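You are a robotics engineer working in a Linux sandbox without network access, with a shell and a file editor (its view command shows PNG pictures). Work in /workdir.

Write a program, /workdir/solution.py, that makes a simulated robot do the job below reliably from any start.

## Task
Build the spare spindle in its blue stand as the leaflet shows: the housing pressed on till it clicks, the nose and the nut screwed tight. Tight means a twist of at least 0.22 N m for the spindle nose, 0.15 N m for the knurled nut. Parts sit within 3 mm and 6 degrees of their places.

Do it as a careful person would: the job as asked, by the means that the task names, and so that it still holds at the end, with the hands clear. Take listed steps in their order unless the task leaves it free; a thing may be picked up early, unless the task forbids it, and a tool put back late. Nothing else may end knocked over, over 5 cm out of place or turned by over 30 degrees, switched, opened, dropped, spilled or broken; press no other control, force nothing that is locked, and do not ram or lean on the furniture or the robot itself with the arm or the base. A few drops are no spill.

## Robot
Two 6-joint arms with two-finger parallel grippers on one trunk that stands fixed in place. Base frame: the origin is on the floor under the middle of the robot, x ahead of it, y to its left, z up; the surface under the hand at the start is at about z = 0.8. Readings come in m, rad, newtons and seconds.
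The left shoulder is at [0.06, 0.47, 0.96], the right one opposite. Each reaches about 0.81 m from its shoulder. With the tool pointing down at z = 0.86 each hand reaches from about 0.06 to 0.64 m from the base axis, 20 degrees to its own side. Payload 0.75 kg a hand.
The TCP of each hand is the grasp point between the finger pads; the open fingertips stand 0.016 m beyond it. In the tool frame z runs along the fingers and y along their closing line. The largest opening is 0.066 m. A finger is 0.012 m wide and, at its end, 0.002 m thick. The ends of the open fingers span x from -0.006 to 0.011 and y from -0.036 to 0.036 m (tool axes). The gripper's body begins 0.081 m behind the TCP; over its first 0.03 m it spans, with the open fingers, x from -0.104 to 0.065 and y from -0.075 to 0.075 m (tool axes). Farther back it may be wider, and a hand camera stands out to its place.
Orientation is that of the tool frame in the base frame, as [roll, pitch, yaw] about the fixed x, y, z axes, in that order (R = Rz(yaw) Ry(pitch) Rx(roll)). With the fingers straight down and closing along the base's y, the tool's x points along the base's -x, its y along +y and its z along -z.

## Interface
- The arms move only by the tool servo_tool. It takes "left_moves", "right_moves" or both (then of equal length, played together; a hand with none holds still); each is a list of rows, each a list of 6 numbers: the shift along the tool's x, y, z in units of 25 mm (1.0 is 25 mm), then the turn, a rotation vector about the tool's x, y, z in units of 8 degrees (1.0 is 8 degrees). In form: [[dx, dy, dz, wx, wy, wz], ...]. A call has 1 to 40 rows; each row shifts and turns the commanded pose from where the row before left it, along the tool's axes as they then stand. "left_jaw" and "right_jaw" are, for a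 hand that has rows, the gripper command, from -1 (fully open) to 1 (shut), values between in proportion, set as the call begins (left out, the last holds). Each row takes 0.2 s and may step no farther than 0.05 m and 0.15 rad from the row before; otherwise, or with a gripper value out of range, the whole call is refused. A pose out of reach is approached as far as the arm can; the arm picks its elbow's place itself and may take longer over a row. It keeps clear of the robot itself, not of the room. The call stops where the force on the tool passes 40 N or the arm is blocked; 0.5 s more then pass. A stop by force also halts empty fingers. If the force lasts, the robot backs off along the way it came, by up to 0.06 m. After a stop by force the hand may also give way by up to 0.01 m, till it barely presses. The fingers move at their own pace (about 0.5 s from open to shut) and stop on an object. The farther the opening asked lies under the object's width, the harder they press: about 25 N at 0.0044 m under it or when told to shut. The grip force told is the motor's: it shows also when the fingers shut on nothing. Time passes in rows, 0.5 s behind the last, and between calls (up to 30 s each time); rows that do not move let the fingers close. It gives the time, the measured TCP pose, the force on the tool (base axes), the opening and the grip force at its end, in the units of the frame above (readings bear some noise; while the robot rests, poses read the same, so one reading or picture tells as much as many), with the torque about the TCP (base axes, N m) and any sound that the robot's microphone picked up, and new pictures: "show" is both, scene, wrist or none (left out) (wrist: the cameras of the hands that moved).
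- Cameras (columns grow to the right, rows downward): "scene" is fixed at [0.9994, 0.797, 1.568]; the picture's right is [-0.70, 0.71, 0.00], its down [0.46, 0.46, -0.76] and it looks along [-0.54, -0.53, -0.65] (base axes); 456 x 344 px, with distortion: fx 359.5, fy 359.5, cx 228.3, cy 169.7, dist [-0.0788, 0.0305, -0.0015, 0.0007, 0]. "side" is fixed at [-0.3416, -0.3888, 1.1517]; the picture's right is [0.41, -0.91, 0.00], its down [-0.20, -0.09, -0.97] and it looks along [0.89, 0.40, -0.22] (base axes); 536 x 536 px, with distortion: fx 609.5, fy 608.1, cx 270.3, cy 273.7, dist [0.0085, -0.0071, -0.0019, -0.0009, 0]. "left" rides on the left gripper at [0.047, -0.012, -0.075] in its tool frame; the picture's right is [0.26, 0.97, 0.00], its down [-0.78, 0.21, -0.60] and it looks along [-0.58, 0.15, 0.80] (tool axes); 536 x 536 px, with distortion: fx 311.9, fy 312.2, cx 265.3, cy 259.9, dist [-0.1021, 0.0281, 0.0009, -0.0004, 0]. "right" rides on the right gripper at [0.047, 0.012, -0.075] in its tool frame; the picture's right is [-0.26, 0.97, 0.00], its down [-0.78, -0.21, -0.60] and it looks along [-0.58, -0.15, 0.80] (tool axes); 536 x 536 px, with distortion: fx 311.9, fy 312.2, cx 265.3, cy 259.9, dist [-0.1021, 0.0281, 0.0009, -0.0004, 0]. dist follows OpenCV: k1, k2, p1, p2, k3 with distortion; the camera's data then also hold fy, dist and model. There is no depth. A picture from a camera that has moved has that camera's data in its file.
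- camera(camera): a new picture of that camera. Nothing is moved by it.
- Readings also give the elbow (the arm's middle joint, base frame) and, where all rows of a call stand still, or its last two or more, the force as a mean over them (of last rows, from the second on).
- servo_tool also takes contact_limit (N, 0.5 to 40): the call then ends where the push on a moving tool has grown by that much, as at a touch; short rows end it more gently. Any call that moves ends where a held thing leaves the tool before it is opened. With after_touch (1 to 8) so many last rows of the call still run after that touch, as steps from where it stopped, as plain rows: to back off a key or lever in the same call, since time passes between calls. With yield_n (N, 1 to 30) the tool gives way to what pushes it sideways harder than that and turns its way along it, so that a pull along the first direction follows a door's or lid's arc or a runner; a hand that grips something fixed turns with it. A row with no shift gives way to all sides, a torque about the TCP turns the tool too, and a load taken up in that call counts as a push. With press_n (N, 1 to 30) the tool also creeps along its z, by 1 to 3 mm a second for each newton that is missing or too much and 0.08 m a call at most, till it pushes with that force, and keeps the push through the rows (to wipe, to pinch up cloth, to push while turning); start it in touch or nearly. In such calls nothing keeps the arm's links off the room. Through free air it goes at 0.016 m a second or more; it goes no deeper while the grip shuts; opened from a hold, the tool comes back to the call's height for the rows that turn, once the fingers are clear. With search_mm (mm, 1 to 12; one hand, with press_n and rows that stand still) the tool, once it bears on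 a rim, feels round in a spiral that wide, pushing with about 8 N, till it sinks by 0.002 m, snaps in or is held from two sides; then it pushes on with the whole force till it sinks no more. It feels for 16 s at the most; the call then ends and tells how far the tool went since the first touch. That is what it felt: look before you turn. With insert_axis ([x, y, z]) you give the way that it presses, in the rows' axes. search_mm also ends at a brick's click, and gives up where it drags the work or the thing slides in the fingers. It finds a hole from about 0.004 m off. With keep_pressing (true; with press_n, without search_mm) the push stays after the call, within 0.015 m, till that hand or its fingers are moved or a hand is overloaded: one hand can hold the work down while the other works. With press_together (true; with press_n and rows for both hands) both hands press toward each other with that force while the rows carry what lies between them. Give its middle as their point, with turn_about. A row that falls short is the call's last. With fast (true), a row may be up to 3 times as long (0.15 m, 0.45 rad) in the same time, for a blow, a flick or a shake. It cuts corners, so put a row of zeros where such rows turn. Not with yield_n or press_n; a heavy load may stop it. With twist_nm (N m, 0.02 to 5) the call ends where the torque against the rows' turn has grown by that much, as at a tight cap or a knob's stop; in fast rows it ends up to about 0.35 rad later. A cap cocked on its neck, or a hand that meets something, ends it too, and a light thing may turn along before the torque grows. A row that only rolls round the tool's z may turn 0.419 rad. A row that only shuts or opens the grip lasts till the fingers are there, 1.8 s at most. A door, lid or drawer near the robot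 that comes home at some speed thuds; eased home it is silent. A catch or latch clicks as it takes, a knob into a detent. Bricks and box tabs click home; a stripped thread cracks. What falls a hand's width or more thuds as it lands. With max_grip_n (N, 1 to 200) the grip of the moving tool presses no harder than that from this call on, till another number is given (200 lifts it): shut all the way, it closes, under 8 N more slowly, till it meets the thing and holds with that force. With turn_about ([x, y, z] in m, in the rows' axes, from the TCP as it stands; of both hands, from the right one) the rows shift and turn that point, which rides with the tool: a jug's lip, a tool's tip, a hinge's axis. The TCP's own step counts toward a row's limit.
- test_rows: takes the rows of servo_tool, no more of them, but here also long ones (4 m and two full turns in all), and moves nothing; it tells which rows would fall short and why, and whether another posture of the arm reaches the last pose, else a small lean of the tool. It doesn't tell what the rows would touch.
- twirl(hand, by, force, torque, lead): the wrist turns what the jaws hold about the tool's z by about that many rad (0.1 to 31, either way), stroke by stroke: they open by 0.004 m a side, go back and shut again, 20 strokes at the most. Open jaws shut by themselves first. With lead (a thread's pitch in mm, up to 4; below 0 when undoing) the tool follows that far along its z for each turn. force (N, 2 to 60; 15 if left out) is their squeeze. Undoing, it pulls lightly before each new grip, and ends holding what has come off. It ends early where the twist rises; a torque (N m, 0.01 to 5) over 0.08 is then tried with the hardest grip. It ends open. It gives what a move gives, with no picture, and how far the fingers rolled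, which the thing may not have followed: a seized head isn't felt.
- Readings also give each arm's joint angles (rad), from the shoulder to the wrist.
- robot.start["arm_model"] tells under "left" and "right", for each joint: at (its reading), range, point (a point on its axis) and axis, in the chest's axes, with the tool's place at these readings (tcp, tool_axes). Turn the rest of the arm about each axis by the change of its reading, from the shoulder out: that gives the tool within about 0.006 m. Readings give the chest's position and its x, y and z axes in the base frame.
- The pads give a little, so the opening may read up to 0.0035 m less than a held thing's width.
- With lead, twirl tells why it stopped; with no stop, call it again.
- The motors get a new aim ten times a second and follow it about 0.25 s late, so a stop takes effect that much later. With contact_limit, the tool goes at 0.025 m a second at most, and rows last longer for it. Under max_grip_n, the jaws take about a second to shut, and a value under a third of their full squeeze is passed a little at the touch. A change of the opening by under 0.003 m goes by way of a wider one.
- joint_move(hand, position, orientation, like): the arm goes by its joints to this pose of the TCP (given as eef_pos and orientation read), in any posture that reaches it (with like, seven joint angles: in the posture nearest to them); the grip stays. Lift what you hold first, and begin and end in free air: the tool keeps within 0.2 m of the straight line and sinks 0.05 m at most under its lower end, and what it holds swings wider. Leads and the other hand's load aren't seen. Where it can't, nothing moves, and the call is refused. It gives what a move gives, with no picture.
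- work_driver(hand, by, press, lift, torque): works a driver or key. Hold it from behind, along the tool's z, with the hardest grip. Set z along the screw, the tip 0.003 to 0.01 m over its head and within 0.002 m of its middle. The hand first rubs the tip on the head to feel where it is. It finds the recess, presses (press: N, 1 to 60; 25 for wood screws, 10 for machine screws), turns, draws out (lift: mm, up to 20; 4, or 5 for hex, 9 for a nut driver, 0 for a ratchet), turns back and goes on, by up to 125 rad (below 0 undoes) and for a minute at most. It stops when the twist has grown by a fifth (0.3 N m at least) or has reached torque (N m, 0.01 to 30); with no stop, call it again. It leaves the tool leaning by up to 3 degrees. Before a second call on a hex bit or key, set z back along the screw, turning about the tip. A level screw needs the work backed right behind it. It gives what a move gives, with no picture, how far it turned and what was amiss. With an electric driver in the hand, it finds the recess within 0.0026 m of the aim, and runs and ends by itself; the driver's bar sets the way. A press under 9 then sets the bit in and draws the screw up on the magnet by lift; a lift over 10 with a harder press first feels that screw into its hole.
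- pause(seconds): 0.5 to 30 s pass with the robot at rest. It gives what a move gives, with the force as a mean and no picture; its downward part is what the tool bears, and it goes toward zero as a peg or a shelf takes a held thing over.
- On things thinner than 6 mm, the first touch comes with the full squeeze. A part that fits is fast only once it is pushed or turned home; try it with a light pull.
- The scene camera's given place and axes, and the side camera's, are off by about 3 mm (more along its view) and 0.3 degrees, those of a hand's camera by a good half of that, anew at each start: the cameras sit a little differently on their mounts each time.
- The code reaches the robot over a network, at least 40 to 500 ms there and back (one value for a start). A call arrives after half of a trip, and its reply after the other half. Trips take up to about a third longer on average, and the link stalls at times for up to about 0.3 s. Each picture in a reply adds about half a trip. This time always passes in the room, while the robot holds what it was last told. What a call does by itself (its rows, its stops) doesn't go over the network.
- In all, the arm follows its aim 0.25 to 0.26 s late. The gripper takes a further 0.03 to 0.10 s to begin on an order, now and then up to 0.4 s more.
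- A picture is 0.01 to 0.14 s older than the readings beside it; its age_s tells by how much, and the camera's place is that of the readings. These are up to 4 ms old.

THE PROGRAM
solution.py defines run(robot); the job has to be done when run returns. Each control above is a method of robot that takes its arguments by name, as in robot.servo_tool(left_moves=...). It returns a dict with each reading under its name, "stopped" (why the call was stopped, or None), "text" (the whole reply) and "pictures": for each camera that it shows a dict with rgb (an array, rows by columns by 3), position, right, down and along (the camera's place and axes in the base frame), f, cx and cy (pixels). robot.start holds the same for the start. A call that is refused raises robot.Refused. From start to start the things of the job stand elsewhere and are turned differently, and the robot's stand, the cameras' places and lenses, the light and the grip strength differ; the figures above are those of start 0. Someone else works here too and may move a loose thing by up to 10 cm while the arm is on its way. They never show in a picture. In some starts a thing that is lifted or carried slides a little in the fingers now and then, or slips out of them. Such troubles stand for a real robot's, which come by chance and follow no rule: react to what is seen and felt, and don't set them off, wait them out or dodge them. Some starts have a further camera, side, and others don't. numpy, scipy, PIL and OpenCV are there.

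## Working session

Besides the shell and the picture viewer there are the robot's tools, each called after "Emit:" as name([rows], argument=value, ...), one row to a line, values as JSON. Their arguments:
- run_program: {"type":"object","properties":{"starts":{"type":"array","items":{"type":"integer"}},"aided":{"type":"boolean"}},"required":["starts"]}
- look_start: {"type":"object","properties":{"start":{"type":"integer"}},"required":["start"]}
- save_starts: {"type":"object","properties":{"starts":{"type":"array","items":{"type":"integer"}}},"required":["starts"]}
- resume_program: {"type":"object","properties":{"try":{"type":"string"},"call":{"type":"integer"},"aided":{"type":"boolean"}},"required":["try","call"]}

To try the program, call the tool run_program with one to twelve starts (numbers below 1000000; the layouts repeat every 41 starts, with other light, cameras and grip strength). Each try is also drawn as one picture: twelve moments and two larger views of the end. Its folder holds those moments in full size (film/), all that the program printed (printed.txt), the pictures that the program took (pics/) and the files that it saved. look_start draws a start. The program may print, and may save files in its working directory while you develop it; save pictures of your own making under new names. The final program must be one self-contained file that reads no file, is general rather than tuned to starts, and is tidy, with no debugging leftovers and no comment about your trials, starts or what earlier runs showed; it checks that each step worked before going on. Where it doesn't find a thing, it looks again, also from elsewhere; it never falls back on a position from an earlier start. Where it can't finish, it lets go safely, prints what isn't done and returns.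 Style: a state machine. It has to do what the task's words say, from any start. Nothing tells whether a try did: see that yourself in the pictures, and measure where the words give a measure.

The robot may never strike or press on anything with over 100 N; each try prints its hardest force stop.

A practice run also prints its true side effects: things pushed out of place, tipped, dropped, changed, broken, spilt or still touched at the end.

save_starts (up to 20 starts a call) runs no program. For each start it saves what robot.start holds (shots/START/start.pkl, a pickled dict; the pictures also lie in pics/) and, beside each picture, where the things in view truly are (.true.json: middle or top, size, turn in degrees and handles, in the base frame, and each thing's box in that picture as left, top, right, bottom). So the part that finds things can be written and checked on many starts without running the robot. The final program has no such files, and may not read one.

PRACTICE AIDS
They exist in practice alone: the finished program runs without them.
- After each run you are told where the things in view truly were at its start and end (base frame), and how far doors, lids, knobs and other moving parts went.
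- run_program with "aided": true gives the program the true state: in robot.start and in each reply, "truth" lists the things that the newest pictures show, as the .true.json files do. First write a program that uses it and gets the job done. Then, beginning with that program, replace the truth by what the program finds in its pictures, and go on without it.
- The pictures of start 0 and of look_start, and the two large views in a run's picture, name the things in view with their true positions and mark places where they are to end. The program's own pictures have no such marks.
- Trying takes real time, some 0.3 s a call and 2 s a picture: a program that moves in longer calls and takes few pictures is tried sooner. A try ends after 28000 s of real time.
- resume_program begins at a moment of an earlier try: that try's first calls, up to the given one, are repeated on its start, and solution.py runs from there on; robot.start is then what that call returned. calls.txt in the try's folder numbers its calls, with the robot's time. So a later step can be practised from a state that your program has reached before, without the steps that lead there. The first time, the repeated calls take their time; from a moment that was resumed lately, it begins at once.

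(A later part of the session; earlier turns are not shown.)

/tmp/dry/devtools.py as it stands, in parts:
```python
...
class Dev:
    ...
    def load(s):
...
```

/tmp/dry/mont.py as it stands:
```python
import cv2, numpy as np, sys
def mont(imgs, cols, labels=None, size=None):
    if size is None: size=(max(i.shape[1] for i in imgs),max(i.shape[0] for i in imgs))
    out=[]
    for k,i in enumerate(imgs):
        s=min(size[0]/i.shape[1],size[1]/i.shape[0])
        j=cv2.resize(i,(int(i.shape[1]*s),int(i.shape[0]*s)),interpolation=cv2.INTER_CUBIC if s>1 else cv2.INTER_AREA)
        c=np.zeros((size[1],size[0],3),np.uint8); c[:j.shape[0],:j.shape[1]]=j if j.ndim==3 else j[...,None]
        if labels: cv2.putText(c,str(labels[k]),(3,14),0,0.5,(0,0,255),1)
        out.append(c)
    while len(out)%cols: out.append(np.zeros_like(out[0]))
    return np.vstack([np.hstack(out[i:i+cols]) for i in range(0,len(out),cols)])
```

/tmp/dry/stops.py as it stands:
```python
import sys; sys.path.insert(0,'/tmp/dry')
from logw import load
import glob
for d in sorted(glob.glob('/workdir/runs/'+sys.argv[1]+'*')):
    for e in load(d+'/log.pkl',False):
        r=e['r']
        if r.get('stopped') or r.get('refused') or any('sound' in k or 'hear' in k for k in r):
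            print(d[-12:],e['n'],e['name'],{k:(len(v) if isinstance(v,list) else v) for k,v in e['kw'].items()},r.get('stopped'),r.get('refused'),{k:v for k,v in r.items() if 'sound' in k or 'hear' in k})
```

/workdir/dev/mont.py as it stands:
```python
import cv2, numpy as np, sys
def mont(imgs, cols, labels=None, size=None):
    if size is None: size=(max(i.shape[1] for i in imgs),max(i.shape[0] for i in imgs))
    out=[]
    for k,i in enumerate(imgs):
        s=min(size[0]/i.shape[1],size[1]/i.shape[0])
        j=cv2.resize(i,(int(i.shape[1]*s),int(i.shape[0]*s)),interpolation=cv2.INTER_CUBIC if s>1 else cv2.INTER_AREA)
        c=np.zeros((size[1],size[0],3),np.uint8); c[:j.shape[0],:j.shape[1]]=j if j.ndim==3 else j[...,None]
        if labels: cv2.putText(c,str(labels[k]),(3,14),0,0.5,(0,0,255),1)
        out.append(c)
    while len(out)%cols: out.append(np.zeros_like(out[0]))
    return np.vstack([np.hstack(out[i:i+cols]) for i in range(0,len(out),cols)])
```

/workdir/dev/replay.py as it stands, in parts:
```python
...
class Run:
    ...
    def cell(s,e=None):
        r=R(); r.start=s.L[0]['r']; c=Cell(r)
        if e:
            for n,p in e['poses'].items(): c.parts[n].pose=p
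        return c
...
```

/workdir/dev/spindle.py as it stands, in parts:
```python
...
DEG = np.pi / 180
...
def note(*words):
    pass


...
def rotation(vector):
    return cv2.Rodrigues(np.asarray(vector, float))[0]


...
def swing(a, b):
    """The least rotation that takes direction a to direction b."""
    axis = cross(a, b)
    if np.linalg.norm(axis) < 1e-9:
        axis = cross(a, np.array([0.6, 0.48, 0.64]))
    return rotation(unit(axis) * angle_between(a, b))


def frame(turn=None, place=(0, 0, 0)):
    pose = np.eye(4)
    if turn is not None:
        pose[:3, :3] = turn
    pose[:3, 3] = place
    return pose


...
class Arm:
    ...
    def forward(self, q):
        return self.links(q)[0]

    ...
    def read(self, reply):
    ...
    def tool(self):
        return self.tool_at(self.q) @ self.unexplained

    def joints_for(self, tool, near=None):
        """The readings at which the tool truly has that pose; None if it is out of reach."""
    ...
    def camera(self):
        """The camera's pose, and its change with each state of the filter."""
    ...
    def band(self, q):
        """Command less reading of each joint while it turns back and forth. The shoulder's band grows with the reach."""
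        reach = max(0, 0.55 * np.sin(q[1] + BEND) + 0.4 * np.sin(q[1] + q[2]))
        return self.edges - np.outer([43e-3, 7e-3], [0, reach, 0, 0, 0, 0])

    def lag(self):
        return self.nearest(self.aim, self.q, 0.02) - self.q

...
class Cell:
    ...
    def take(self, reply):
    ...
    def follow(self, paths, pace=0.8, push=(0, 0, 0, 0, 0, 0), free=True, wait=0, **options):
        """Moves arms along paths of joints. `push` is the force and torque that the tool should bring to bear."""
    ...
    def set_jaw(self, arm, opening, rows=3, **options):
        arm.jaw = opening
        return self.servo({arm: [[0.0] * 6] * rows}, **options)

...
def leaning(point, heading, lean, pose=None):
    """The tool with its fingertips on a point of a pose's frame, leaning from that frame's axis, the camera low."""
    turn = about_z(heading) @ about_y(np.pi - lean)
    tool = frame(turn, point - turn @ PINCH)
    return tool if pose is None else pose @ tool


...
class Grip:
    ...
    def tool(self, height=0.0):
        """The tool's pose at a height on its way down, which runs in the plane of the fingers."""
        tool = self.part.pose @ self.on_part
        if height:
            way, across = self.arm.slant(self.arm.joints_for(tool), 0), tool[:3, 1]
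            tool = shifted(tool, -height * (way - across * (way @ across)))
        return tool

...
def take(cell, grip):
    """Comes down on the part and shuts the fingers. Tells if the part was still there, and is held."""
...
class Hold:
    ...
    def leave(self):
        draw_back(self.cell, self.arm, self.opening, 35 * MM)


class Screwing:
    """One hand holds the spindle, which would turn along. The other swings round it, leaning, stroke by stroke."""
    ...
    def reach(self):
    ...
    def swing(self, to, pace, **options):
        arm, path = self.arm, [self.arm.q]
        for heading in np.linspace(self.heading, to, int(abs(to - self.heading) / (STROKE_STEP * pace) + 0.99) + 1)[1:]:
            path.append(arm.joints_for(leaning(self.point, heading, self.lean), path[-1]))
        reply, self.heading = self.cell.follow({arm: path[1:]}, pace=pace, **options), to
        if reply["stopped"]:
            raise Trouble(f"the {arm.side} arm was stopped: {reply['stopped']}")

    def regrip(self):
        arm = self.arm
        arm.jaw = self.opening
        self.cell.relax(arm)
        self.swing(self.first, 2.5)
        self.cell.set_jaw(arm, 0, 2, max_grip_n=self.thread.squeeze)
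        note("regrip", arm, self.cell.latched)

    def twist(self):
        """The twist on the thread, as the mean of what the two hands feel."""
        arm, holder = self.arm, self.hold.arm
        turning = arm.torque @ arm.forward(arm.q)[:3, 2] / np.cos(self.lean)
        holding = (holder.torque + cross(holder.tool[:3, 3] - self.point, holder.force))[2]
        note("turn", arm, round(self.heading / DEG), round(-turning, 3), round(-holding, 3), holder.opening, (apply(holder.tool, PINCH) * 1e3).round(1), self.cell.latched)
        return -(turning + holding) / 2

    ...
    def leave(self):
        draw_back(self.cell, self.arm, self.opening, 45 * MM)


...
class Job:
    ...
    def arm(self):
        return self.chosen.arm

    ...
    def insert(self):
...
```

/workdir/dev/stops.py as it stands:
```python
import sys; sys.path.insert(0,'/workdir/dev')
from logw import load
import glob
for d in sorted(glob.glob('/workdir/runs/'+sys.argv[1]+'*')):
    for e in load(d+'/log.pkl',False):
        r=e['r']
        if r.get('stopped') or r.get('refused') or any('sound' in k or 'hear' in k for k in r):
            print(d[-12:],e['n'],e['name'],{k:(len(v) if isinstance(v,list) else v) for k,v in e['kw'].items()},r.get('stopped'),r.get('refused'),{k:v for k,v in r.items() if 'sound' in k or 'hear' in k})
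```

```bash
cd /workdir; cat > dev/t54.py <<'E'
import re,sys,numpy as np
rows=[]
for l in open(sys.argv[1]):
    m=re.match(r'\[(\d+)\] turn .*F \[.*?\] (-?\d+) (\S+) (\S+) \S+ \[.*\] \w+ rotor y(-?\d+) z\d+  ring y(-?\d+) z\d+ d nut y(-?\d+) z(\d+)',l)
    if m: rows.append([float(x) for x in m.groups()])
r=np.array(rows); rel=np.degrees(np.unwrap(np.radians(r[:,6]-r[:,4]))); rel=rel[0]-rel
for a,b in [(0,300),(300,600),(600,900),(900,1200),(1200,1350),(1350,1400),(1400,1440),(1440,1460),(1460,1600)]:
    k=(rel>=a)&(rel<b)
    if k.any(): print(a,b,k.sum(),r[k,2].mean().round(3),r[k,2].std().round(3),r[k,3].mean().round(3),r[k,3].std().round(3))
print(rel[-70:].round())
E
python dev/t54.py runs/044_start85/notes.txt; python - <<'E'
import pickle,sys
sys.path.insert(0,'/workdir/dev')
f=open('/workdir/runs/044_start85/log.pkl','rb')
L=[]
try:
    while 1: L.append(pickle.load(f))
except EOFError: pass
print(len(L),type(L[0]))
x=L[150]
print(x if not isinstance(x,(tuple,list)) else [str(i)[:1500] for i in x])
E
grep -n " turn " runs/042_start85/notes.txt | sed -n '30,75p' | awk '{print $1,$5,$(NF-10),$(NF-9),$(NF-8),$(NF-7),$(NF-6),$(NF-5)}' | head -50
```

```text
0 300 16 -0.01 0.082 0.02 0.031
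300 600 15 0.0 0.048 0.002 0.03
600 900 15 -0.026 0.072 0.003 0.037
900 1200 15 -0.019 0.076 -0.002 0.037
1200 1350 8 -0.026 0.073 -0.018 0.032
1350 1400 4 -0.02 0.054 -0.002 0.036
1400 1440 3 0.062 0.025 0.024 0.014
1440 1460 56 0.153 0.076 0.112 0.045
1460 1600 6 0.117 0.074 0.115 0.019
[1337. 1353. 1360. 1376. 1391. 1407. 1422. 1438. 1447. 1448. 1448. 1448.
 1448. 1449. 1449. 1449. 1450. 1450. 1451. 1450. 1451. 1452. 1452. 1452.
 1452. 1453. 1452. 1453. 1453. 1453. 1453. 1454. 1453. 1454. 1454. 1455.
 1455. 1455. 1456. 1455. 1455. 1456. 1456. 1456. 1456. 1456. 1456. 1457.
 1457. 1457. 1457. 1457. 1458. 1458. 1458. 1458. 1458. 1459. 1459. 1458.
 1459. 1459. 1459. 1459. 1460. 1460. 1460. 1460. 1460. 1460.]
236 <class 'dict'>
{'n': 150, 'name': 'servo_tool', 'kw': {'left_moves': [[0.013218297626684701, 0.06614167395159987, 0.004334714264776073, 0.6494077462812704, 0.017514222494673486, 0.6811547431259378], [0.028909845499043244, 0.06809704564614831, 0.005643819978092687, 0.644871394405951, 0.02475602185557697, 0.6817184332830257]], 'left_jaw': 1.0}, 'r': {'stopped': None, 'text': "time_s: 1478.9\nleft_eef_pos: [0.5436, 0.0474, 1.0152]\nleft_orientation: [-3.14, 0.81, 2.032]\nleft_force: [-6.1, 3.3, 2.3]\nleft_torque: [-0.1, -0.19, 0.21]\nleft_gripper_width: 0.0232\nleft_grip_force: 33.1\nleft_joint angles: [0.609, 0.574, 0.0, 1.086, 0.506, 0.806, -0.73]\nleft_elbow: [0.237, 0.3489, 1.1791]\nright_eef_pos: [0.5323, 0.041, 0.96]\nright_orientation: [0.119, 1.449, 1.733]\nright_force: [1.2, 0.7, 0.2]\nright_torque: [0.01, 0.08, -0.1]\nright_gripper_width: 0.0143\nright_grip_force: 33.5\nright_joint angles: [0.578, 1.094, 0.0, 0.846, 1.904, 1.129, -2.037]\nright_elbow: [0.3048, -0.3095, 1.0453]\nleft joints allow a turn about the tool's z of: [2.269, -3.665]\nchest position: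 [-0.0001, 0.0001, 0.9598]\nchest axes: [[1.0, 0.0, 0.0], [0.0, 1.0, 0.0], [0.0, 0.0, 1.0]]", 'time_s': 1478.9, 'left_eef_pos': [0.5436, 0.0474, 1.0152], 'left_orientation': [-3.14, 0.81, 2.032], 'left_force': [-6.1, 3.3, 2.3], 'left_torque': [-0.1, -0.19, 0.21], 'left_gripper_width': 0.0232, 'left_grip_force': 33.1, 'left_joint angles': [0.609, 0.574, 0.0, 1.086, 0.506, 0.806, -0.73], 'left_elbow': [0.237, 0.3489, 1.1791], 'right_eef_pos': [0.5323, 0.041, 0.96], 'right_orientation': [0.119, 1.449, 1.733], 'right_force': [1.2, 0.7, 0.2], 'right_torque': [0.01, 0.08, -0.1], 'right_gripper_width': 0.0143, 'right_grip_force': 33.5, 'right_joint angles': [0.578, 1.094, 0.0, 0.846, 1.904, 1.129, -2.037], 'right_elbow': [0.3048, -0.3095, 1.0453], "left joints allow a turn about the tool's z of": [2.269, -3.665], 'chest position': [-0.0001, 0.0001, 0.9598], 'chest axes': [[1.0, 0.0, 0.0], [0.0, 1.0, 0.0], [0.0, 0.0, 1.0]], 'truth': [{'name': 'rear cover', 'centre': [0.547, 0.041, 0.848], 'size': [0.052, 0.052, 0.026], 'yaw': 23.0, 'tilt': 0, 'foot_top_z': [0.835, 0.861]}, {'name': 'rotor', 'centre': [0.547, 0.041, 0.917], 'size': [0.029, 0.029, 0.156], 'yaw': 135.0, 'tilt': 0, 'foot_top_z': [0.839, 0.995]}, {'name': 'dust ring', 'centre': [0.547, 0.041, 0.96], 'size': [0.028, 0.027, 0.009], 'yaw': 52.0, 'tilt': 0, 'foot_top_z': [0.955, 0.964]}, {'name': 'long trimming burr', 'centre': [0.547, 0.04, 1.01], 'size': [0.008, 0.008, 0.05], 'yaw': -84.0, 'tilt': 0, 'foot_top_z': [0.985, 1.035]}, {'name': 'motor housing', 'centre': [0.547, 0.041, 0.892], 'size': [0.052, 0.052, 0.075], 'yaw': 131.0, 'tilt': 0, 'foot_top_z': [0.854, 0.929]}, {'name': 'spindle nose', 'centre': [0.547, 0.041, 0.937], 'size': [0.055, 0.055, 0.036], 'yaw': -123.0, 'tilt': 0, 'foot_top_z': [0.919, 0.955]}, {'name':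 'knurled nut', 'centre': [0.547, 0.041, 0.995], 'size': [0.025, 0.024, 0.022], 'yaw': 79.0, 'tilt': 0, 'foot_top_z': [0.984, 1.006]}, {'name': 'spindle build stand', 'centre': [0.546, 0.04, 0.826], 'size': [0.11, 0.11, 0.033], 'yaw': -90.0, 'tilt': 0, 'foot_top_z': [0.81, 0.843]}, {'name': 'spindle kit board', 'centre': [0.551, 0.04, 0.82], 'size': [0.56, 0.26, 0.04], 'yaw': -90.0, 'tilt': 0, 'foot_top_z': [0.8, 0.84]}, {'name': 'toggle clamp lever', 'centre': [0.779, -0.047, 0.917], 'handles': [[0.753, -0.047, 0.918]], 'moves': 'turns', 'axis': [0.0, 1.0, 0.0], 'pivot': [0.83, -0.047, 0.9], 'now': -0.0, 'shut_open': [0.0, 62.0]}, {'name': 'black router burr', 'centre': [0.84, 0.231, 0.85], 'size': [0.008, 0.008, 0.05], 'yaw': 0.0, 'tilt': 90, 'foot_top_z': [0.846, 0.854]}, {'name': 'toggle clamp arm', 'centre': [0.918, -0.047, 0.916], 'moves': 'turns', 'axis': [0.0, -1.0, 0.0], 'pivot': [0.868, -0.047, 0.922], 'now': 0.0, 'shut_open': [-1.0, 100.0]}, {'name': 'collet nut', 'centre': [0.84, 0.258, 0.85], 'size': [0.042, 0.04, 0.024], 'yaw': 0.0, 'tilt': 90, 'foot_top_z': [0.83, 0.87]}, {'name': 'carbon offcut', 'centre': [0.865, -0.229, 0.911], 'size': [0.076, 0.069, 0.168], 'yaw': -90.0, 'tilt': 1, 'foot_top_z': [0.826, 0.995]}, {'name': 'carbon helmet shell', 'centre': [0.977, -0.039, 0.981], 'size': [0.294, 0.157, 0.214], 'yaw': -90.0, 'tilt': 1, 'foot_top_z': [0.873, 1.089]}], 'pictures': {}}, 'dt': 3.797229290008545, 'tag': ''}
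48:[358] 54.8 -6.1 -2.6] -42 -0.035 0.073 0.0508
49:[359] 54.8 2.2 2.1] -65 -0.012 -0.023 0.0508
50:[360] 54.8 1.8 0.8] -87 -0.01 0.015 0.0508
52:[363] 54.5 -9.5 0.9] -20 -0.089 0.106 0.0508
53:[364] 54.5 -8.4 0.5] -42 -0.02 0.04 0.0508
54:[365] 54.5 3.5 0.8] -65 0.021 -0.04 0.0508
55:[366] 54.5 0. ] -87 0.033 -0.005 0.0508
57:[369] 54.4 1. ] -20 0.012 0.042 0.0508
58:[370] 54.4 -7.7 1.7] -42 0.065 0.03 0.0508
59:[371] 54.4 2.6 0.6] -65 -0.018 -0.013 0.0508
60:[372] 54.4 0.9 0.6] -87 0.034 0.06 0.0508
62:[375] 54.6 -9. 1.4] -20 -0.046 0.112 0.0508
63:[376] 54.6 -5.9 -1.3] -42 -0.089 0.037 0.0508
64:[377] 54.6 4.9 0.7] -65 -0.087 -0.032 0.0508
65:[378] 54.6 3.2 1.4] -87 0.048 -0.005 0.0508
67:[381] 54.5 -9.3 1.2] -20 -0.055 0.037 0.0508
68:[382] 54.5 -6.3 -1.2] -42 -0.005 0.04 0.0508
69:[383] 54.5 2.7 0.3] -65 0.015 -0.067 0.0508
70:[384] 55.0 2.3 1.7] -87 0.234 0.17 0.0508
72:[387] 54.8 -8.9 1.7] -5 0.17 0.156 0.0508
73:[388] 53.8 -7. 2.1] -12 0.207 0.218 0.0508
74:[389] 53.8 -7.9 1.9] -20 0.349 0.338 0.0508
75:[390] 54.7 2. ] -27 0.408 0.291 0.0508
261:[607] 23.4 2.9] -12 -0.083 0.002 0.0142 [
262:[608] 23.7 -4.2 2.9] -35 -0.063 -0.064 0.0142
263:[609] 23.6 4.7 1.9] -57 0.023 -0.077 0.0142
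264:[610] 22.9 2.7 2.3] -80 0.016 0.0 0.0142
265:[611] 22.9 1.8] -87 0.037 0.004 0.0142 [
267:[614] 23.4 -8.1 2.3] -12 -0.029 -0.01 0.0142
268:[615] 23.4 -5.6 2.9] -35 0.064 -0.024 0.0142
269:[616] 23.3 6.1 2.4] -57 0.049 -0.124 0.0142
270:[617] 23.3 0.8 1.3] -80 0.087 -0.006 0.0142
271:[618] 23.3 2. ] -87 -0.042 -0.025 0.0142
273:[621] 23.7 -6.6 2.6] -12 -0.152 0.008 0.0142
274:[622] 23.7 -4.3 2.8] -35 0.047 0.004 0.0142
275:[623] 23.8 4.9 2.2] -57 0.008 -0.066 0.0142
276:[624] 23.8 1.4 1.6] -80 0.099 -0.011 0.0142
277:[625] 23.8 0.7 3.2] -87 0.151 0.007 0.0142
279:[628] 24.0 -7. 1.9] -12 -0.21 -0.021 0.0142
280:[629] 24.0 -6.3 2.5] -35 -0.032 0.014 0.0142
281:[630] 24.0 3.2 1.8] -57 -0.013 0.001 0.0142
282:[631] 24.0 1.5 1.7] -80 0.108 0.005 0.0142
283:[632] 24.0 0.3 1.7] -87 0.023 0.029 0.0142
285:[635] 23.1 -8.2 2.8] -12 -0.079 0.014 0.0142
286:[636] 23.1 -6.6 3.5] -35 0.034 -0.012 0.0142
287:[637] 23.1 0.8 0.5] -57 -0.009 -0.038 0.0142
```

```bash
cd /workdir; cat > dev/e3.py <<'E'
S=Screwing(cell,job.part); S.hold.take(); S.reach(); cell.robot.camera(camera='scene'); job.S=S
cell.set_jaw(S.hold.arm,0,1,max_grip_n=21)
def probe(nm,pace=1):
    S.regrip(); arm=S.arm; path=[arm.q]
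    for h in np.linspace(S.heading,S.last,14)[1:]: path.append(arm.joints_for(leaning(S.point,h,S.lean),path[-1]))
    r=cell.follow({arm:path[1:]},pace=pace,free=False,push=(0,0,-2,0,0,0),twist_nm=nm)
    z=arm.tool[:3,2]; S.heading=np.arctan2(z[1],z[0]); d.p('PROBE',nm,r['stopped'],round(S.heading/DEG),r['right_grip_force']); S.twist()
turned=0; k=0
while turned<1500*DEG:
    k+=1
    if k in(2,3,4): probe([0.06,0.1,0.14][k-2]); turned+=S.first-S.heading; continue
    S.regrip(); S.swing(S.last,1,free=False,push=(0,0,-2,0,0,0)); turned+=S.first-S.last; S.twist()
    if k==13: d.note('state','SCREW')
d.note('state','SCREW')
for g in (21,200):
    cell.set_jaw(S.hold.arm,0,1,max_grip_n=g)
    for nm in (0.1,0.14,0.18,0.22,0.26,0.3,0.36): probe(nm)
S.leave(); S.hold.leave()
E
sed -i 's/e2.py/e3.py/' dev/cfg.txt; for r in runs/04[0-2]* runs/03[5-9]*; do echo $r $(grep -c . $r/notes.txt 2>/dev/null) $(grep '==' $r/notes.txt 2>/dev/null | tail -1); done
```

```text
runs/040_start82 418 [468] == GIVE_UP spindle nose t=1278 real=2236 cpu=211
runs/040_start85 417 [482] == GIVE_UP spindle nose t=1291 real=2251 cpu=228
runs/040_start86 285 [243] == GIVE_UP small bearing t=923 real=1256 cpu=388
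runs/040_start92 383 [425] == GIVE_UP spindle nose t=1090 real=1611 cpu=204
runs/041_start85 88
runs/042_start85 421 [857] == GIVE_UP knurled nut t=1784 real=2235 cpu=118
runs/035_start7 42
runs/036_start7 41
runs/037_start7 48
runs/038_start0
runs/038_start12
runs/038_start23
runs/038_start7
runs/039_start45 15
runs/039_start51 17
runs/039_start54 15
runs/039_start58 17
runs/039_start59 15
runs/039_start61 15
runs/039_start65 15
runs/039_start69 19
runs/039_start72 17
runs/039_start75 15
runs/039_start76 17
runs/039_start79 17
```

Emit:
resume_program(try="042_start85", call=586, aided=true)

```text
start 85: the program ran to its end; ended at 1564 s after 148 calls; force stops 0; side effects: none; picture: runs/045_start85/film.png
truly, at the start (base frame, m): rear cover middle [0.431, 0.057, 0.823], turned 17.0 degrees; small bearing middle [0.396, -0.098, 0.806], turned -24.0 degrees; rotor middle [0.625, 0.265, 0.89], turned -90.0 degrees; cooling fan middle [0.463, 0.189, 0.815], turned -93.0 degrees; large bearing middle [0.398, 0.127, 0.806], turned 169.0 degrees; dust ring middle [0.476, -0.187, 0.814], turned 135.0 degrees; brass collet middle [0.45, -0.084, 0.819], turned -160.0 degrees; long trimming burr middle [0.635, -0.18, 0.835], turned -90.0 degrees; motor housing middle [0.43, 0.296, 0.847], turned -85.0 degrees; spindle nose middle [0.564, -0.085, 0.828], turned -70.0 degrees; knurled nut middle [0.524, -0.267, 0.811], turned 142.0 degrees; spindle build stand middle [0.545, 0.04, 0.826], turned -90.0 degrees; spindle kit board middle [0.55, 0.04, 0.82], turned -90.0 degrees
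truly, at the end (base frame, m): rear cover middle [0.547, 0.041, 0.848], turned 21.0 degrees; rotor middle [0.547, 0.04, 0.917], turned -163.0 degrees; dust ring middle [0.547, 0.041, 0.961], turned 40.0 degrees; long trimming burr middle [0.547, 0.04, 1.01], turned -24.0 degrees; motor housing middle [0.547, 0.041, 0.893], turned 130.0 degrees; spindle nose middle [0.547, 0.041, 0.938], turned -124.0 degrees; knurled nut middle [0.547, 0.04, 0.995], turned 140.0 degrees; spindle build stand middle [0.546, 0.04, 0.826], turned -90.0 degrees; spindle kit board middle [0.551, 0.04, 0.82], turned -90.0 degrees; toggle clamp lever middle [0.779, -0.047, 0.917], turned to -0.0 degrees (shut 0.0, open 62.0); toggle clamp arm middle [0.918, -0.047, 0.916], turned to 0.0 degrees (shut -1.0, open 100.0); black router burr middle [0.84, 0.231, 0.85], turned 0.0 degrees; collet nut middle [0.84, 0.258, 0.85], turned 0.0 degrees; carbon offcut middle [0.865, -0.229, 0.911], turned -90.0 degrees; carbon helmet shell middle [0.977, -0.039, 0.981], turned -90.0 degrees
truly, parts that move: toggle clamp lever turns from 0 (shut) to 62 (open) degrees: -0 at the start, -0 to -0 on the way, -0 at the end; toggle clamp arm turns from -1 (shut) to 100 (open) degrees: 0 at the start, 0 to 0 on the way, 0 at the end
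resumed SCREW [np.float64(0.0089), np.float64(0.0077)]
left: 1 sim 1564 real 1141 calls 148
```

```bash
cd /workdir; grep -E "PROBE| turn |==" runs/045_start85/notes.txt | sed -e 's/pinch.*F \[[^]]*\]//' | cut -c1-170; ls runs/045_start85/ck
```

```text
[610] turn left open 22.5  -87 0.003 0.045 0.0146 [  2.   -0.4 164.6] True rotor y-153 z29  ring y49 z145 d nut y92 z178
[614] PROBE 0.06 None -87 20.3
[614] turn left open 23.4  -87 -0.02 -0.203 0.0146 [  0.9   1.1 164.6] True rotor y-154 z29  ring y48 z145 d nut y-9 z178
[618] PROBE 0.1 None -87 20.8
[618] turn left open 24.1  -87 -0.092 -0.066 0.0146 [  0.2   1.8 165. ] True rotor y-154 z29  ring y48 z145 d nut y-108 z177
[622] PROBE 0.14 None -87 20.3
[622] turn left open 23.7  -87 -0.022 -0.029 0.0146 [  1.    0.6 164.8] True rotor y-154 z29  ring y49 z145 d nut y155 z177
[626] turn left open 23.2  -87 0.058 -0.034 0.0146 [  0.4   1.  164.8] True rotor y-154 z29  ring y49 z145 d nut y56 z177
[630] turn left open 23.6  -87 -0.032 0.011 0.0146 [  0.6   0.8 164.8] True rotor y-154 z29  ring y49 z145 d nut y-43 z177
[634] turn left open 24.4  -87 0.051 -0.006 0.0146 [  1.    0.4 164.8] True rotor y-154 z29  ring y49 z145 d nut y-142 z176
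[638] turn left open 23.3  -87 -0.139 -0.031 0.0146 [  0.9   0.5 164.9] True rotor y-154 z29  ring y49 z145 d nut y124 z176
[642] turn left open 23.1  -87 -0.119 -0.006 0.0146 [  0.5   0.9 164.9] True rotor y-154 z29  ring y49 z145 d nut y23 z176
[646] turn left open 23.8  -87 -0.107 -0.027 0.0146 [  0.4   0.8 164.9] True rotor y-154 z29  ring y49 z145 d nut y-76 z176
[650] turn left open 24.0  -87 -0.118 -0.019 0.0146 [  0.7   0.7 164.9] True rotor y-154 z29  ring y49 z145 d nut y-174 z175
[654] turn left open 23.1  -87 -0.045 0.044 0.0146 [  0.5   1.  164.7] True rotor y-154 z29  ring y49 z145 d nut y90 z175
[658] turn left open 23.5  -87 -0.038 -0.035 0.0146 [  1.3   0.5 164.6] True rotor y-154 z29  ring y49 z145 d nut y-13 z175
[658] == SCREW knurled nut t=1413 real=533 cpu=9
[662] turn left open 23.8  -87 -0.022 -0.036 0.0146 [  1.3   0.3 164.7] True rotor y-154 z29  ring y49 z145 d nut y-113 z174
[666] turn left open 24.0  -87 -0.011 0.084 0.0146 [  1.    0.7 164.8] True rotor y-167 z29  ring y49 z145 d nut y150 z174
[670] turn left open 23.0  -87 0.106 0.09 0.0145 [  1.1   0.7 165.1] True rotor y101 z29  ring y48 z145 d nut y57 z174
[670] == SCREW knurled nut t=1436 real=699 cpu=10
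[675] PROBE 0.1 stopped in row 5 (left hand): the torque grew by the amount asked; the commanded pose is now the measured one -13 20.4
[675] turn left open 23.5  -13 0.048 -0.026 0.0145 [ -0.5   2.4 165.3] True rotor y75 z29  ring y48 z145 d nut y31 z174
[679] PROBE 0.14 None -88 21.0
[679] turn left open 23.2  -88 0.147 0.093 0.0142 [  0.8   0.9 165.2] True rotor y-8 z29  ring y48 z145 d nut y-54 z174
[683] PROBE 0.18 None -88 20.2
[683] turn left open 23.5  -88 0.239 0.022 0.0141 [  0.9   0.8 165.1] True rotor y-107 z29  ring y47 z145 d nut y-154 z174
[687] PROBE 0.22 None -88 21.3
[687] turn left open 24.1  -88 0.282 0.14 0.0142 [  1.2   0.7 165. ] True rotor y157 z29  ring y45 z145 d nut y108 z174
[691] PROBE 0.26 None -87 20.1
[691] turn left open 23.5  -87 0.275 0.124 0.0142 [  1.1   0.6 165. ] True rotor y69 z29  ring y45 z145 d nut y20 z174
[695] PROBE 0.3 None -88 21.1
[695] turn left open 23.5  -88 0.23 0.087 0.0142 [  1.4  -0.1 165. ] True rotor y-30 z29  ring y44 z145 d nut y-80 z174
[699] PROBE 0.36 None -88 20.4
[699] turn left open 24.3  -88 0.118 0.046 0.0142 [  1.1   0.7 165. ] True rotor y-126 z29  ring y45 z145 d nut y-177 z174
[704] PROBE 0.1 stopped in row 3 (left hand): the torque grew by the amount asked; the commanded pose is now the measured one -7 33.3
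[704] turn left open 23.1  -7 0.029 -0.07 0.0142 [  1.2   0.8 165.1] True rotor y-136 z29  ring y45 z145 d nut y173 z174
[708] PROBE 0.14 stopped in row 4 (left hand): the torque grew by the amount asked; the commanded pose is now the measured one -9 32.8
[708] turn left open 23.0  -9 0.056 -0.079 0.0141 [  0.9   0.9 165.1] True rotor y-138 z29  ring y45 z145 d nut y170 z174
[712] PROBE 0.18 stopped in row 4 (left hand): the torque grew by the amount asked; the commanded pose is now the measured one -10 33.4
[712] turn left open 23.9  -10 0.007 -0.032 0.0142 [  0.9   0.8 165. ] True rotor y-156 z29  ring y45 z145 d nut y152 z174
[716] PROBE 0.22 None -88 33.3
[716] turn left open 22.8  -88 0.348 0.161 0.0141 [  1.7   0.2 165.1] False rotor y111 z29  ring y44 z145 d nut y57 z174
[720] PROBE 0.26 None -88 32.5
[720] turn left open 23.6  -88 0.193 0.163 0.0141 [  1.3   0.7 165.4] False rotor y16 z29  ring y42 z145 d nut y-39 z174
[724] PROBE 0.3 None -88 32.8
[724] turn left open 22.9  -88 0.239 0.234 0.014 [  1.    0.9 165.5] False rotor y-67 z29  ring y40 z145 d nut y-123 z174
[728] PROBE 0.36 None -88 32.9
[728] turn left open 23.9  -88 0.139 0.185 0.0139 [  1.3   0.5 165.5] False rotor y-162 z29  ring y40 z145 d nut y141 z174
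658_1412.9_SCREW.pkl
670_1436.3_SCREW.pkl
```

```bash
cd /workdir; cat dev/calls.py; python - <<'E'
import pickle,sys,numpy as np
f=open('/workdir/runs/045_start85/log.pkl','rb')
L=[]
try:
    while 1: L.append(pickle.load(f))
except EOFError: pass
for x in L[112:136]:
    r=x['r']; 
    if 'left_force' not in r: continue
    T={t['name']:t for t in r.get('truth',[])}
    print(x['n']+586,[k[0]+str(len(v)) for k,v in x['kw'].items() if 'moves' in k],r['left_force'],r['right_force'],np.round(r['left_eef_pos'][2]*1e3,1),np.round(r['right_eef_pos'][2]*1e3,1),r.get('heard'),[ (T[n]['centre'][2],T[n]['tilt']) for n in('motor housing','rotor','rear cover')])
print(L[126]['r']['text'][:300])
E
grep -n "commanded pose" -r dev/stops.py | head
```

```text
from devtools import *
def show(run,a,b):
    L=load(f'/workdir/runs/{run}/log.pkl',False); T=start_truth(int(run.split('start')[1])); S=np.r_[T['spindle build stand']['centre'][:2],0.81]
    for e in L[a:b+1]:
        r,kw=e['r'],e['kw']; o=f"{e['n']} {r['time_s']:.1f} "
        for h in('left','right'):
            if h+'_moves' in kw: o+=f"{h[0]}{len(kw[h+'_moves'])}r j{kw.get(h+'_jaw',9):.2f} "
        o+=' '.join(f'{k}={v}' for k,v in kw.items() if '_moves' not in k and '_jaw' not in k and k!='show')
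        for h in('left','right'):
            p=(np.array(r[h+'_eef_pos'])-S)*1e3
            if np.hypot(*p[:2])<200: o+=f" |{h[0]} {p.round().astype(int)} w{r[h+'_gripper_width']*1e3:.1f} g{r[h+'_grip_force']:.0f} F{np.round(r[h+'_force']).astype(int)} Tz{r[h+'_torque'][2]:.2f}"
        print(o,r.get('heard',''),(r['stopped'] or '')[:70])
if __name__=='__main__': show(sys.argv[1],int(sys.argv[2]),int(sys.argv[3]))
698 ['l2'] [-1.8, 3.1, 0.3] [0.7, 0.4, 0.3] 1012.7 960.0 None [(0.892, 0), (0.917, 1), (0.848, 0)]
699 ['l13'] [-7.2, 4.1, 1.9] [0.9, -1.9, -1.1] 1015.5 959.9 None [(0.892, 0), (0.917, 0), (0.848, 0)]
700 ['r1'] [-7.7, 3.3, 1.9] [-0.9, -1.2, -0.1] 1015.5 959.9 None [(0.892, 0), (0.917, 1), (0.848, 0)]
701 ['l1'] [-7.5, 4.6, -1.9] [-1.2, -0.9, 0.3] 1028.0 959.9 None [(0.892, 0), (0.917, 1), (0.848, 0)]
702 ['l6'] [-5.0, 5.8, -1.7] [-0.7, -1.2, 0.4] 1009.5 960.0 None [(0.892, 0), (0.917, 1), (0.848, 0)]
703 ['l2'] [-5.5, 8.5, 0.4] [-1.1, -1.4, -0.2] 1010.6 959.9 None [(0.892, 0), (0.917, 0), (0.848, 0)]
704 ['l13'] [-2.8, 4.9, -2.5] [0.0, 0.3, 1.3] 1011.3 960.0 None [(0.892, 0), (0.917, 0), (0.848, 0)]
705 ['l1'] [-2.2, 4.9, -0.5] [0.9, -0.3, 0.9] 1011.7 959.9 None [(0.892, 0), (0.917, 0), (0.848, 0)]
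706 ['l1'] [-5.2, 7.7, -2.3] [0.6, 0.8, 0.1] 1005.9 959.9 None [(0.892, 0), (0.917, 0), (0.848, 0)]
707 ['l2'] [-4.9, 7.2, -0.6] [2.1, 0.1, 0.9] 1005.8 959.9 None [(0.892, 0), (0.917, 0), (0.848, 0)]
708 ['l13'] [-2.9, 4.9, -3.7] [0.6, 1.3, 0.9] 1006.8 960.0 None [(0.892, 0), (0.917, 0), (0.848, 0)]
709 ['l1'] [-4.0, 4.1, -1.8] [0.8, 0.4, 0.1] 1008.8 959.9 None [(0.892, 0), (0.917, 0), (0.848, 0)]
710 ['l2'] [-4.8, 6.0, -1.2] [0.9, 1.3, -0.6] 1004.7 959.9 None [(0.892, 0), (0.917, 0), (0.848, 0)]
711 ['l2'] [2.4, -2.8, 3.8] [0.1, 0.6, -0.5] 1005.0 959.9 None [(0.892, 0), (0.917, 0), (0.848, 0)]
712 ['l13'] [-2.2, 2.8, -4.7] [-0.5, 0.2, 1.1] 1006.4 959.9 None [(0.892, 0), (0.917, 0), (0.848, 0)]
713 ['l1'] [-2.9, 4.4, -1.5] [-0.2, 0.0, 1.3] 1008.1 959.8 None [(0.892, 0), (0.917, 0), (0.848, 0)]
714 ['l2'] [-4.6, 6.2, -0.6] [0.2, 0.9, 0.8] 1004.8 959.8 None [(0.892, 0), (0.917, 0), (0.848, 0)]
715 ['l2'] [-6.2, 8.2, 0.4] [0.1, 0.4, -0.2] 1005.2 959.7 None [(0.892, 0), (0.917, 0), (0.848, 0)]
716 ['l13'] [-5.4, 3.4, 1.7] [0.0, -1.1, 0.9] 1008.4 960.0 pop [(0.892, 1), (0.917, 1), (0.848, 0)]
717 ['l1'] [-6.3, 3.8, -2.0] [0.2, -0.6, 0.1] 1014.3 960.1 None [(0.892, 1), (0.917, 1), (0.848, 0)]
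718 ['l6'] [-5.2, 5.7, -1.3] [-0.4, 0.2, 0.2] 1005.1 960.3 None [(0.892, 2), (0.917, 2), (0.848, 0)]
719 ['l2'] [-4.6, 4.6, -0.2] [-0.6, 1.0, 0.4] 1006.1 960.1 None [(0.892, 1), (0.917, 1), (0.848, 0)]
720 ['l13'] [-7.2, 3.7, 2.5] [-0.2, 0.6, -0.1] 1009.6 960.3 None [(0.892, 1), (0.917, 1), (0.848, 0)]
721 ['l1'] [0.6, 0.2, 0.2] [0.3, 0.2, 0.9] 1007.7 960.3 None [(0.892, 1), (0.917, 1), (0.848, 0)]
time_s: 1517.3
left_eef_pos: [0.5327, 0.0403, 1.0064]
left_orientation: [-3.091, 0.791, 3.014]
left_force: [-2.2, 2.8, -4.7]
left_torque: [-0.21, 0.04, -0.21]
left_gripper_width: 0.0239
left_grip_force: 33.3
left_joint angles: [0.878, 0.621, 0.0, 1.025, -0.595, 0.922, 0.953]
left_elbow: [0.205, 0.29
```

```bash
cd /workdir; grep -E "regrip| turn " runs/045_start85/notes.txt | awk '{printf "%s %s ",$1,substr($2,1,1)} {match($0,/pinch \[[^]]*\]/); print substr($0,RSTART+6,RLENGTH-6)}' | paste - - - - | tr -s ' '; sed -n 1,40p dev/stops.py | cut -c1-200
```

```text
[609] r [ -1.1 -3.4 185.9]	[610] t [ 2.5 3.7 186. ]	[613] r [ 1.2 -0.3 188. ]	[614] t [ 1.6 1.8 187.7]
[617] r [ 2.6 0.5 187.3]	[618] t [ 0.6 1. 187.4]	[621] r [ 1.1 0.8 188. ]	[622] t [ 1.9 0.8 187.6]
[625] r [ 1.9 -0.1 188.1]	[626] t [ 1.1 0.8 187.9]	[629] r [ 2.3 0.2 187.6]	[630] t [ 1.3 0.4 187.3]
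[633] r [ 1.5 0.3 188.3]	[634] t [ 1.9 0.7 188. ]	[637] r [ 1.4 0.1 187.2]	[638] t [ 1.9 1.5 186.9]
[641] r [ 1.9 0.2 187.7]	[642] t [ 1.3 0.8 187.5]	[645] r [ 2.2 0.5 188.4]	[646] t [ 1.2 0.4 188.1]
[649] r [ 2.2 0.3 187.8]	[650] t [ 1.5 0.9 187.7]	[653] r [ 2. 0.5 187. ]	[654] t [ 1.1 1.2 187. ]
[657] r [ 1.3 0.4 188.4]	[658] t [ 1.8 0.8 187.9]	[661] r [ 1.5 0.5 188.7]	[662] t [ 1.9 0.8 188.5]
[665] r [ 1.9 0.3 188.4]	[666] t [ 1.6 2.4 188.2]	[669] r [ 1.7 0.6 187.5]	[670] t [ 1.7 2.8 187.4]
[674] r [ 2.4 1.1 187.1]	[675] t [ -0.6 2.1 187.1]	[678] r [ 2.7 0. 182.9]	[679] t [ 1.5 0.8 182.9]
[682] r [ 1.4 0.2 188.4]	[683] t [ 1.7 -0.5 188.6]	[686] r [ 1.7 -0.7 188.3]	[687] t [ 1.8 0.4 188.2]
[690] r [ 2.2 0.2 188.1]	[691] t [ 1.7 0.8 188. ]	[694] r [ 1.1 0.3 187.4]	[695] t [ 2.6 -0.1 187.7]
[698] r [ 2.1 0.3 188.6]	[699] t [ 1.9 0.8 188.6]	[703] r [ 1.3 0.3 186.5]	[704] t [ 0.1 1.3 186. ]
[707] r [ -0.4 -0.3 181.8]	[708] t [ -0.7 1.3 181.4]	[711] r [ -1. -0.4 181. ]	[712] t [ -1.3 1.8 180.9]
[715] r [ -0.7 -0.3 181.2]	[716] t [ 2.4 0.1 181.4]	[719] r [ -2.4 -2.1 182.1]	[720] t [ 1.8 0.3 182.7]
[723] r [ -1.7 -2.4 181.9]	[724] t [ 1.7 -0.3 181.9]	[727] r [ -1.9 -3. 181.8]	[728] t [ 2. -0.2 181.9]
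import sys; sys.path.insert(0,'/workdir/dev')
from logw import load
import glob
for d in sorted(glob.glob('/workdir/runs/'+sys.argv[1]+'*')):
    for e in load(d+'/log.pkl',False):
        r=e['r']
        if r.get('stopped') or r.get('refused') or any('sound' in k or 'hear' in k for k in r):
            print(d[-12:],e['n'],e['name'],{k:(len(v) if isinstance(v,list) else v) for k,v in e['kw'].items()},r.get('stopped'),r.get('refused'),{k:v for k,v in r.items() if 'sound' in k or 'hear' in
```

```bash
cd /workdir; cat > dev/t55.py <<'E'
from devtools import *
np.set_printoptions(precision=1,suppress=True,linewidth=200)
L=load('/workdir/runs/045_start85/log.pkl',False)
job,_,n0=pickle.load(open('/workdir/runs/045_start85/ck/658_1412.9_SCREW.pkl','rb')); arm=job.cell.arms[0]
print('band',arm.band(arm.q)*1e3)
def rowsT(kw):
    T=frame()
    for r in kw.get('left_moves',[]): T=T@frame(rotation(np.array(r[3:])*8*DEG),np.array(r[:3])*0.025)
    return T
for e in L:
    n=e['n']+586
    if n<=658 or 'left_force' not in e['r']: continue
    arm.read(e['r'])
    if e['r']['stopped']: arm.aim=arm.forward(arm.q)@arm.unexplained; tag='STOP'
    else: arm.aim=arm.aim@rowsT(e['kw']); tag=''
    if len(e['kw'].get('left_moves',[])) in(13,) or e['kw'].get('fast') or tag: print(n,len(e['kw']['left_moves']),arm.lag()*1e3,(arm.aim[:3,3]-arm.forward(arm.q)[:3,3])*1e3,tag)
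E
cd dev; python t55.py
```

```text
band [[ -6.7 -51.5 -43.    8.    6.8  -6.7]
 [  0.4  -0.5 -18.7  14.   20.4  -3.4]]
660 6 [ -5.2  -1.3 -41.5  10.8  17.3  -7.2] [-0.4 -1.4 16.2] 
662 13 [  6.5  -0.8 -14.9  -2.8   8.2   9. ] [2.5 2.4 6. ] 
664 6 [ -5.4 -16.6  -9.   12.9   0.5 -12.1] [-1.1 -1.  15.4] 
666 13 [  5.5  -1.3 -10.7  -1.7   7.1   9.4] [2.  2.2 4.6] 
668 6 [ -4.9 -13.7 -15.1  14.9   3.1 -16.1] [-0.4 -0.8 15.8] 
670 13 [ 5.7 -3.7 -7.4 -3.7  2.2 15.9] [2.3 2.1 5.4] 
673 6 [ -6.5  -6.9 -29.8  15.   15.1 -12.3] [-1.1 -1.  16.2] 
675 13 [ 0.  0. -0. -0.  0.  0.] [ 0. -0.  0.] STOP
677 2 [ -1.8  14.3 -14.9  -6.2  19.5  -2.6] [-1.8  0.1 -5.5] 
679 13 [ 4.  13.   0.7 -1.2  9.2 11.6] [ 0.4  2.1 -8.9] 
681 6 [ -1.   21.6 -27.1  -6.2  26.2   0.2] [-1.1  0.3 -6.1] 
683 13 [ 4.3 14.5 12.5  2.6  5.9 15.7] [  0.3   3.2 -14.6] 
685 6 [ -1.5   5.    5.2  -4.9   8.8 -10.5] [-2.1  0.5 -6.2] 
687 13 [ 4.2 16.6  8.5  2.1 10.1 13.4] [ -0.1   3.  -14.6] 
689 6 [-2.2  6.8  3.8 -5.  10.3 -9.5] [-2.4  0.2 -6.9] 
691 13 [ 4.  18.8  6.7 -0.1 11.5 15.4] [ -0.4   2.5 -15.2] 
693 6 [ -2.3  19.2 -20.6  -2.8  23.5  -4.3] [-1.5  0.2 -6.4] 
695 13 [ 4.  11.8 19.5 -2.7  2.7 23.1] [ -0.6   2.7 -14.7] 
697 6 [-2.5  0.5 18.3 -6.8  1.3 -7.4] [-2.9 -0.2 -7.8] 
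699 13 [ 1.8 11.4 22.3  5.1 -0.5 10.7] [ -0.7   2.6 -16.2] 
702 6 [ -2.2  15.5 -15.1  -4.   21.   -4.9] [-1.8  0.3 -6. ] 
704 13 [-0. -0.  0.  0. -0. -0.] [-0.  0. -0.] STOP
706 1 [-0.1 -2.2 23.2 -5.  -7.9 -5.9] [-1.5  0.2 -7.2] 
708 13 [-0. -0.  0.  0. -0. -0.] [-0.  0. -0.] STOP
710 2 [-0.2 10.7 -4.5 -3.5  8.9 -2.1] [-0.6  0.4 -6. ] 
712 13 [-0. -0.  0.  0. -0. -0.] [-0.  0. -0.] STOP
714 2 [  0.5  -8.5  33.   -0.4 -10.2 -15.9] [-1.3  1.6 -6.1] 
716 13 [  4.3   7.7  27.1 -10.5   2.5  33.4] [ -2.2   2.5 -14. ] 
718 6 [-0.3  5.3  6.9 -2.1  5.2 -9.6] [-1.1  1.  -6.4] 
720 13 [ 2.9 15.6 13.2 -1.9  9.6 23.2] [ -1.6   2.2 -15.2] 
722 6 [ -1.2  -2.   20.   -1.    0.6 -16.3] [-2.   1.3 -6.2] 
724 13 [ 4.9 16.2 10.7 -5.7 13.9 32.6] [ -1.5   2.8 -14.5] 
726 6 [  0.2  -7.9  31.7  -0.6  -5.  -20.5] [-1.8  2.2 -6.3] 
728 13 [ 5.2 12.9 18.2 -9.3  9.4 27.3] [ -1.8   2.8 -14.5] 
```

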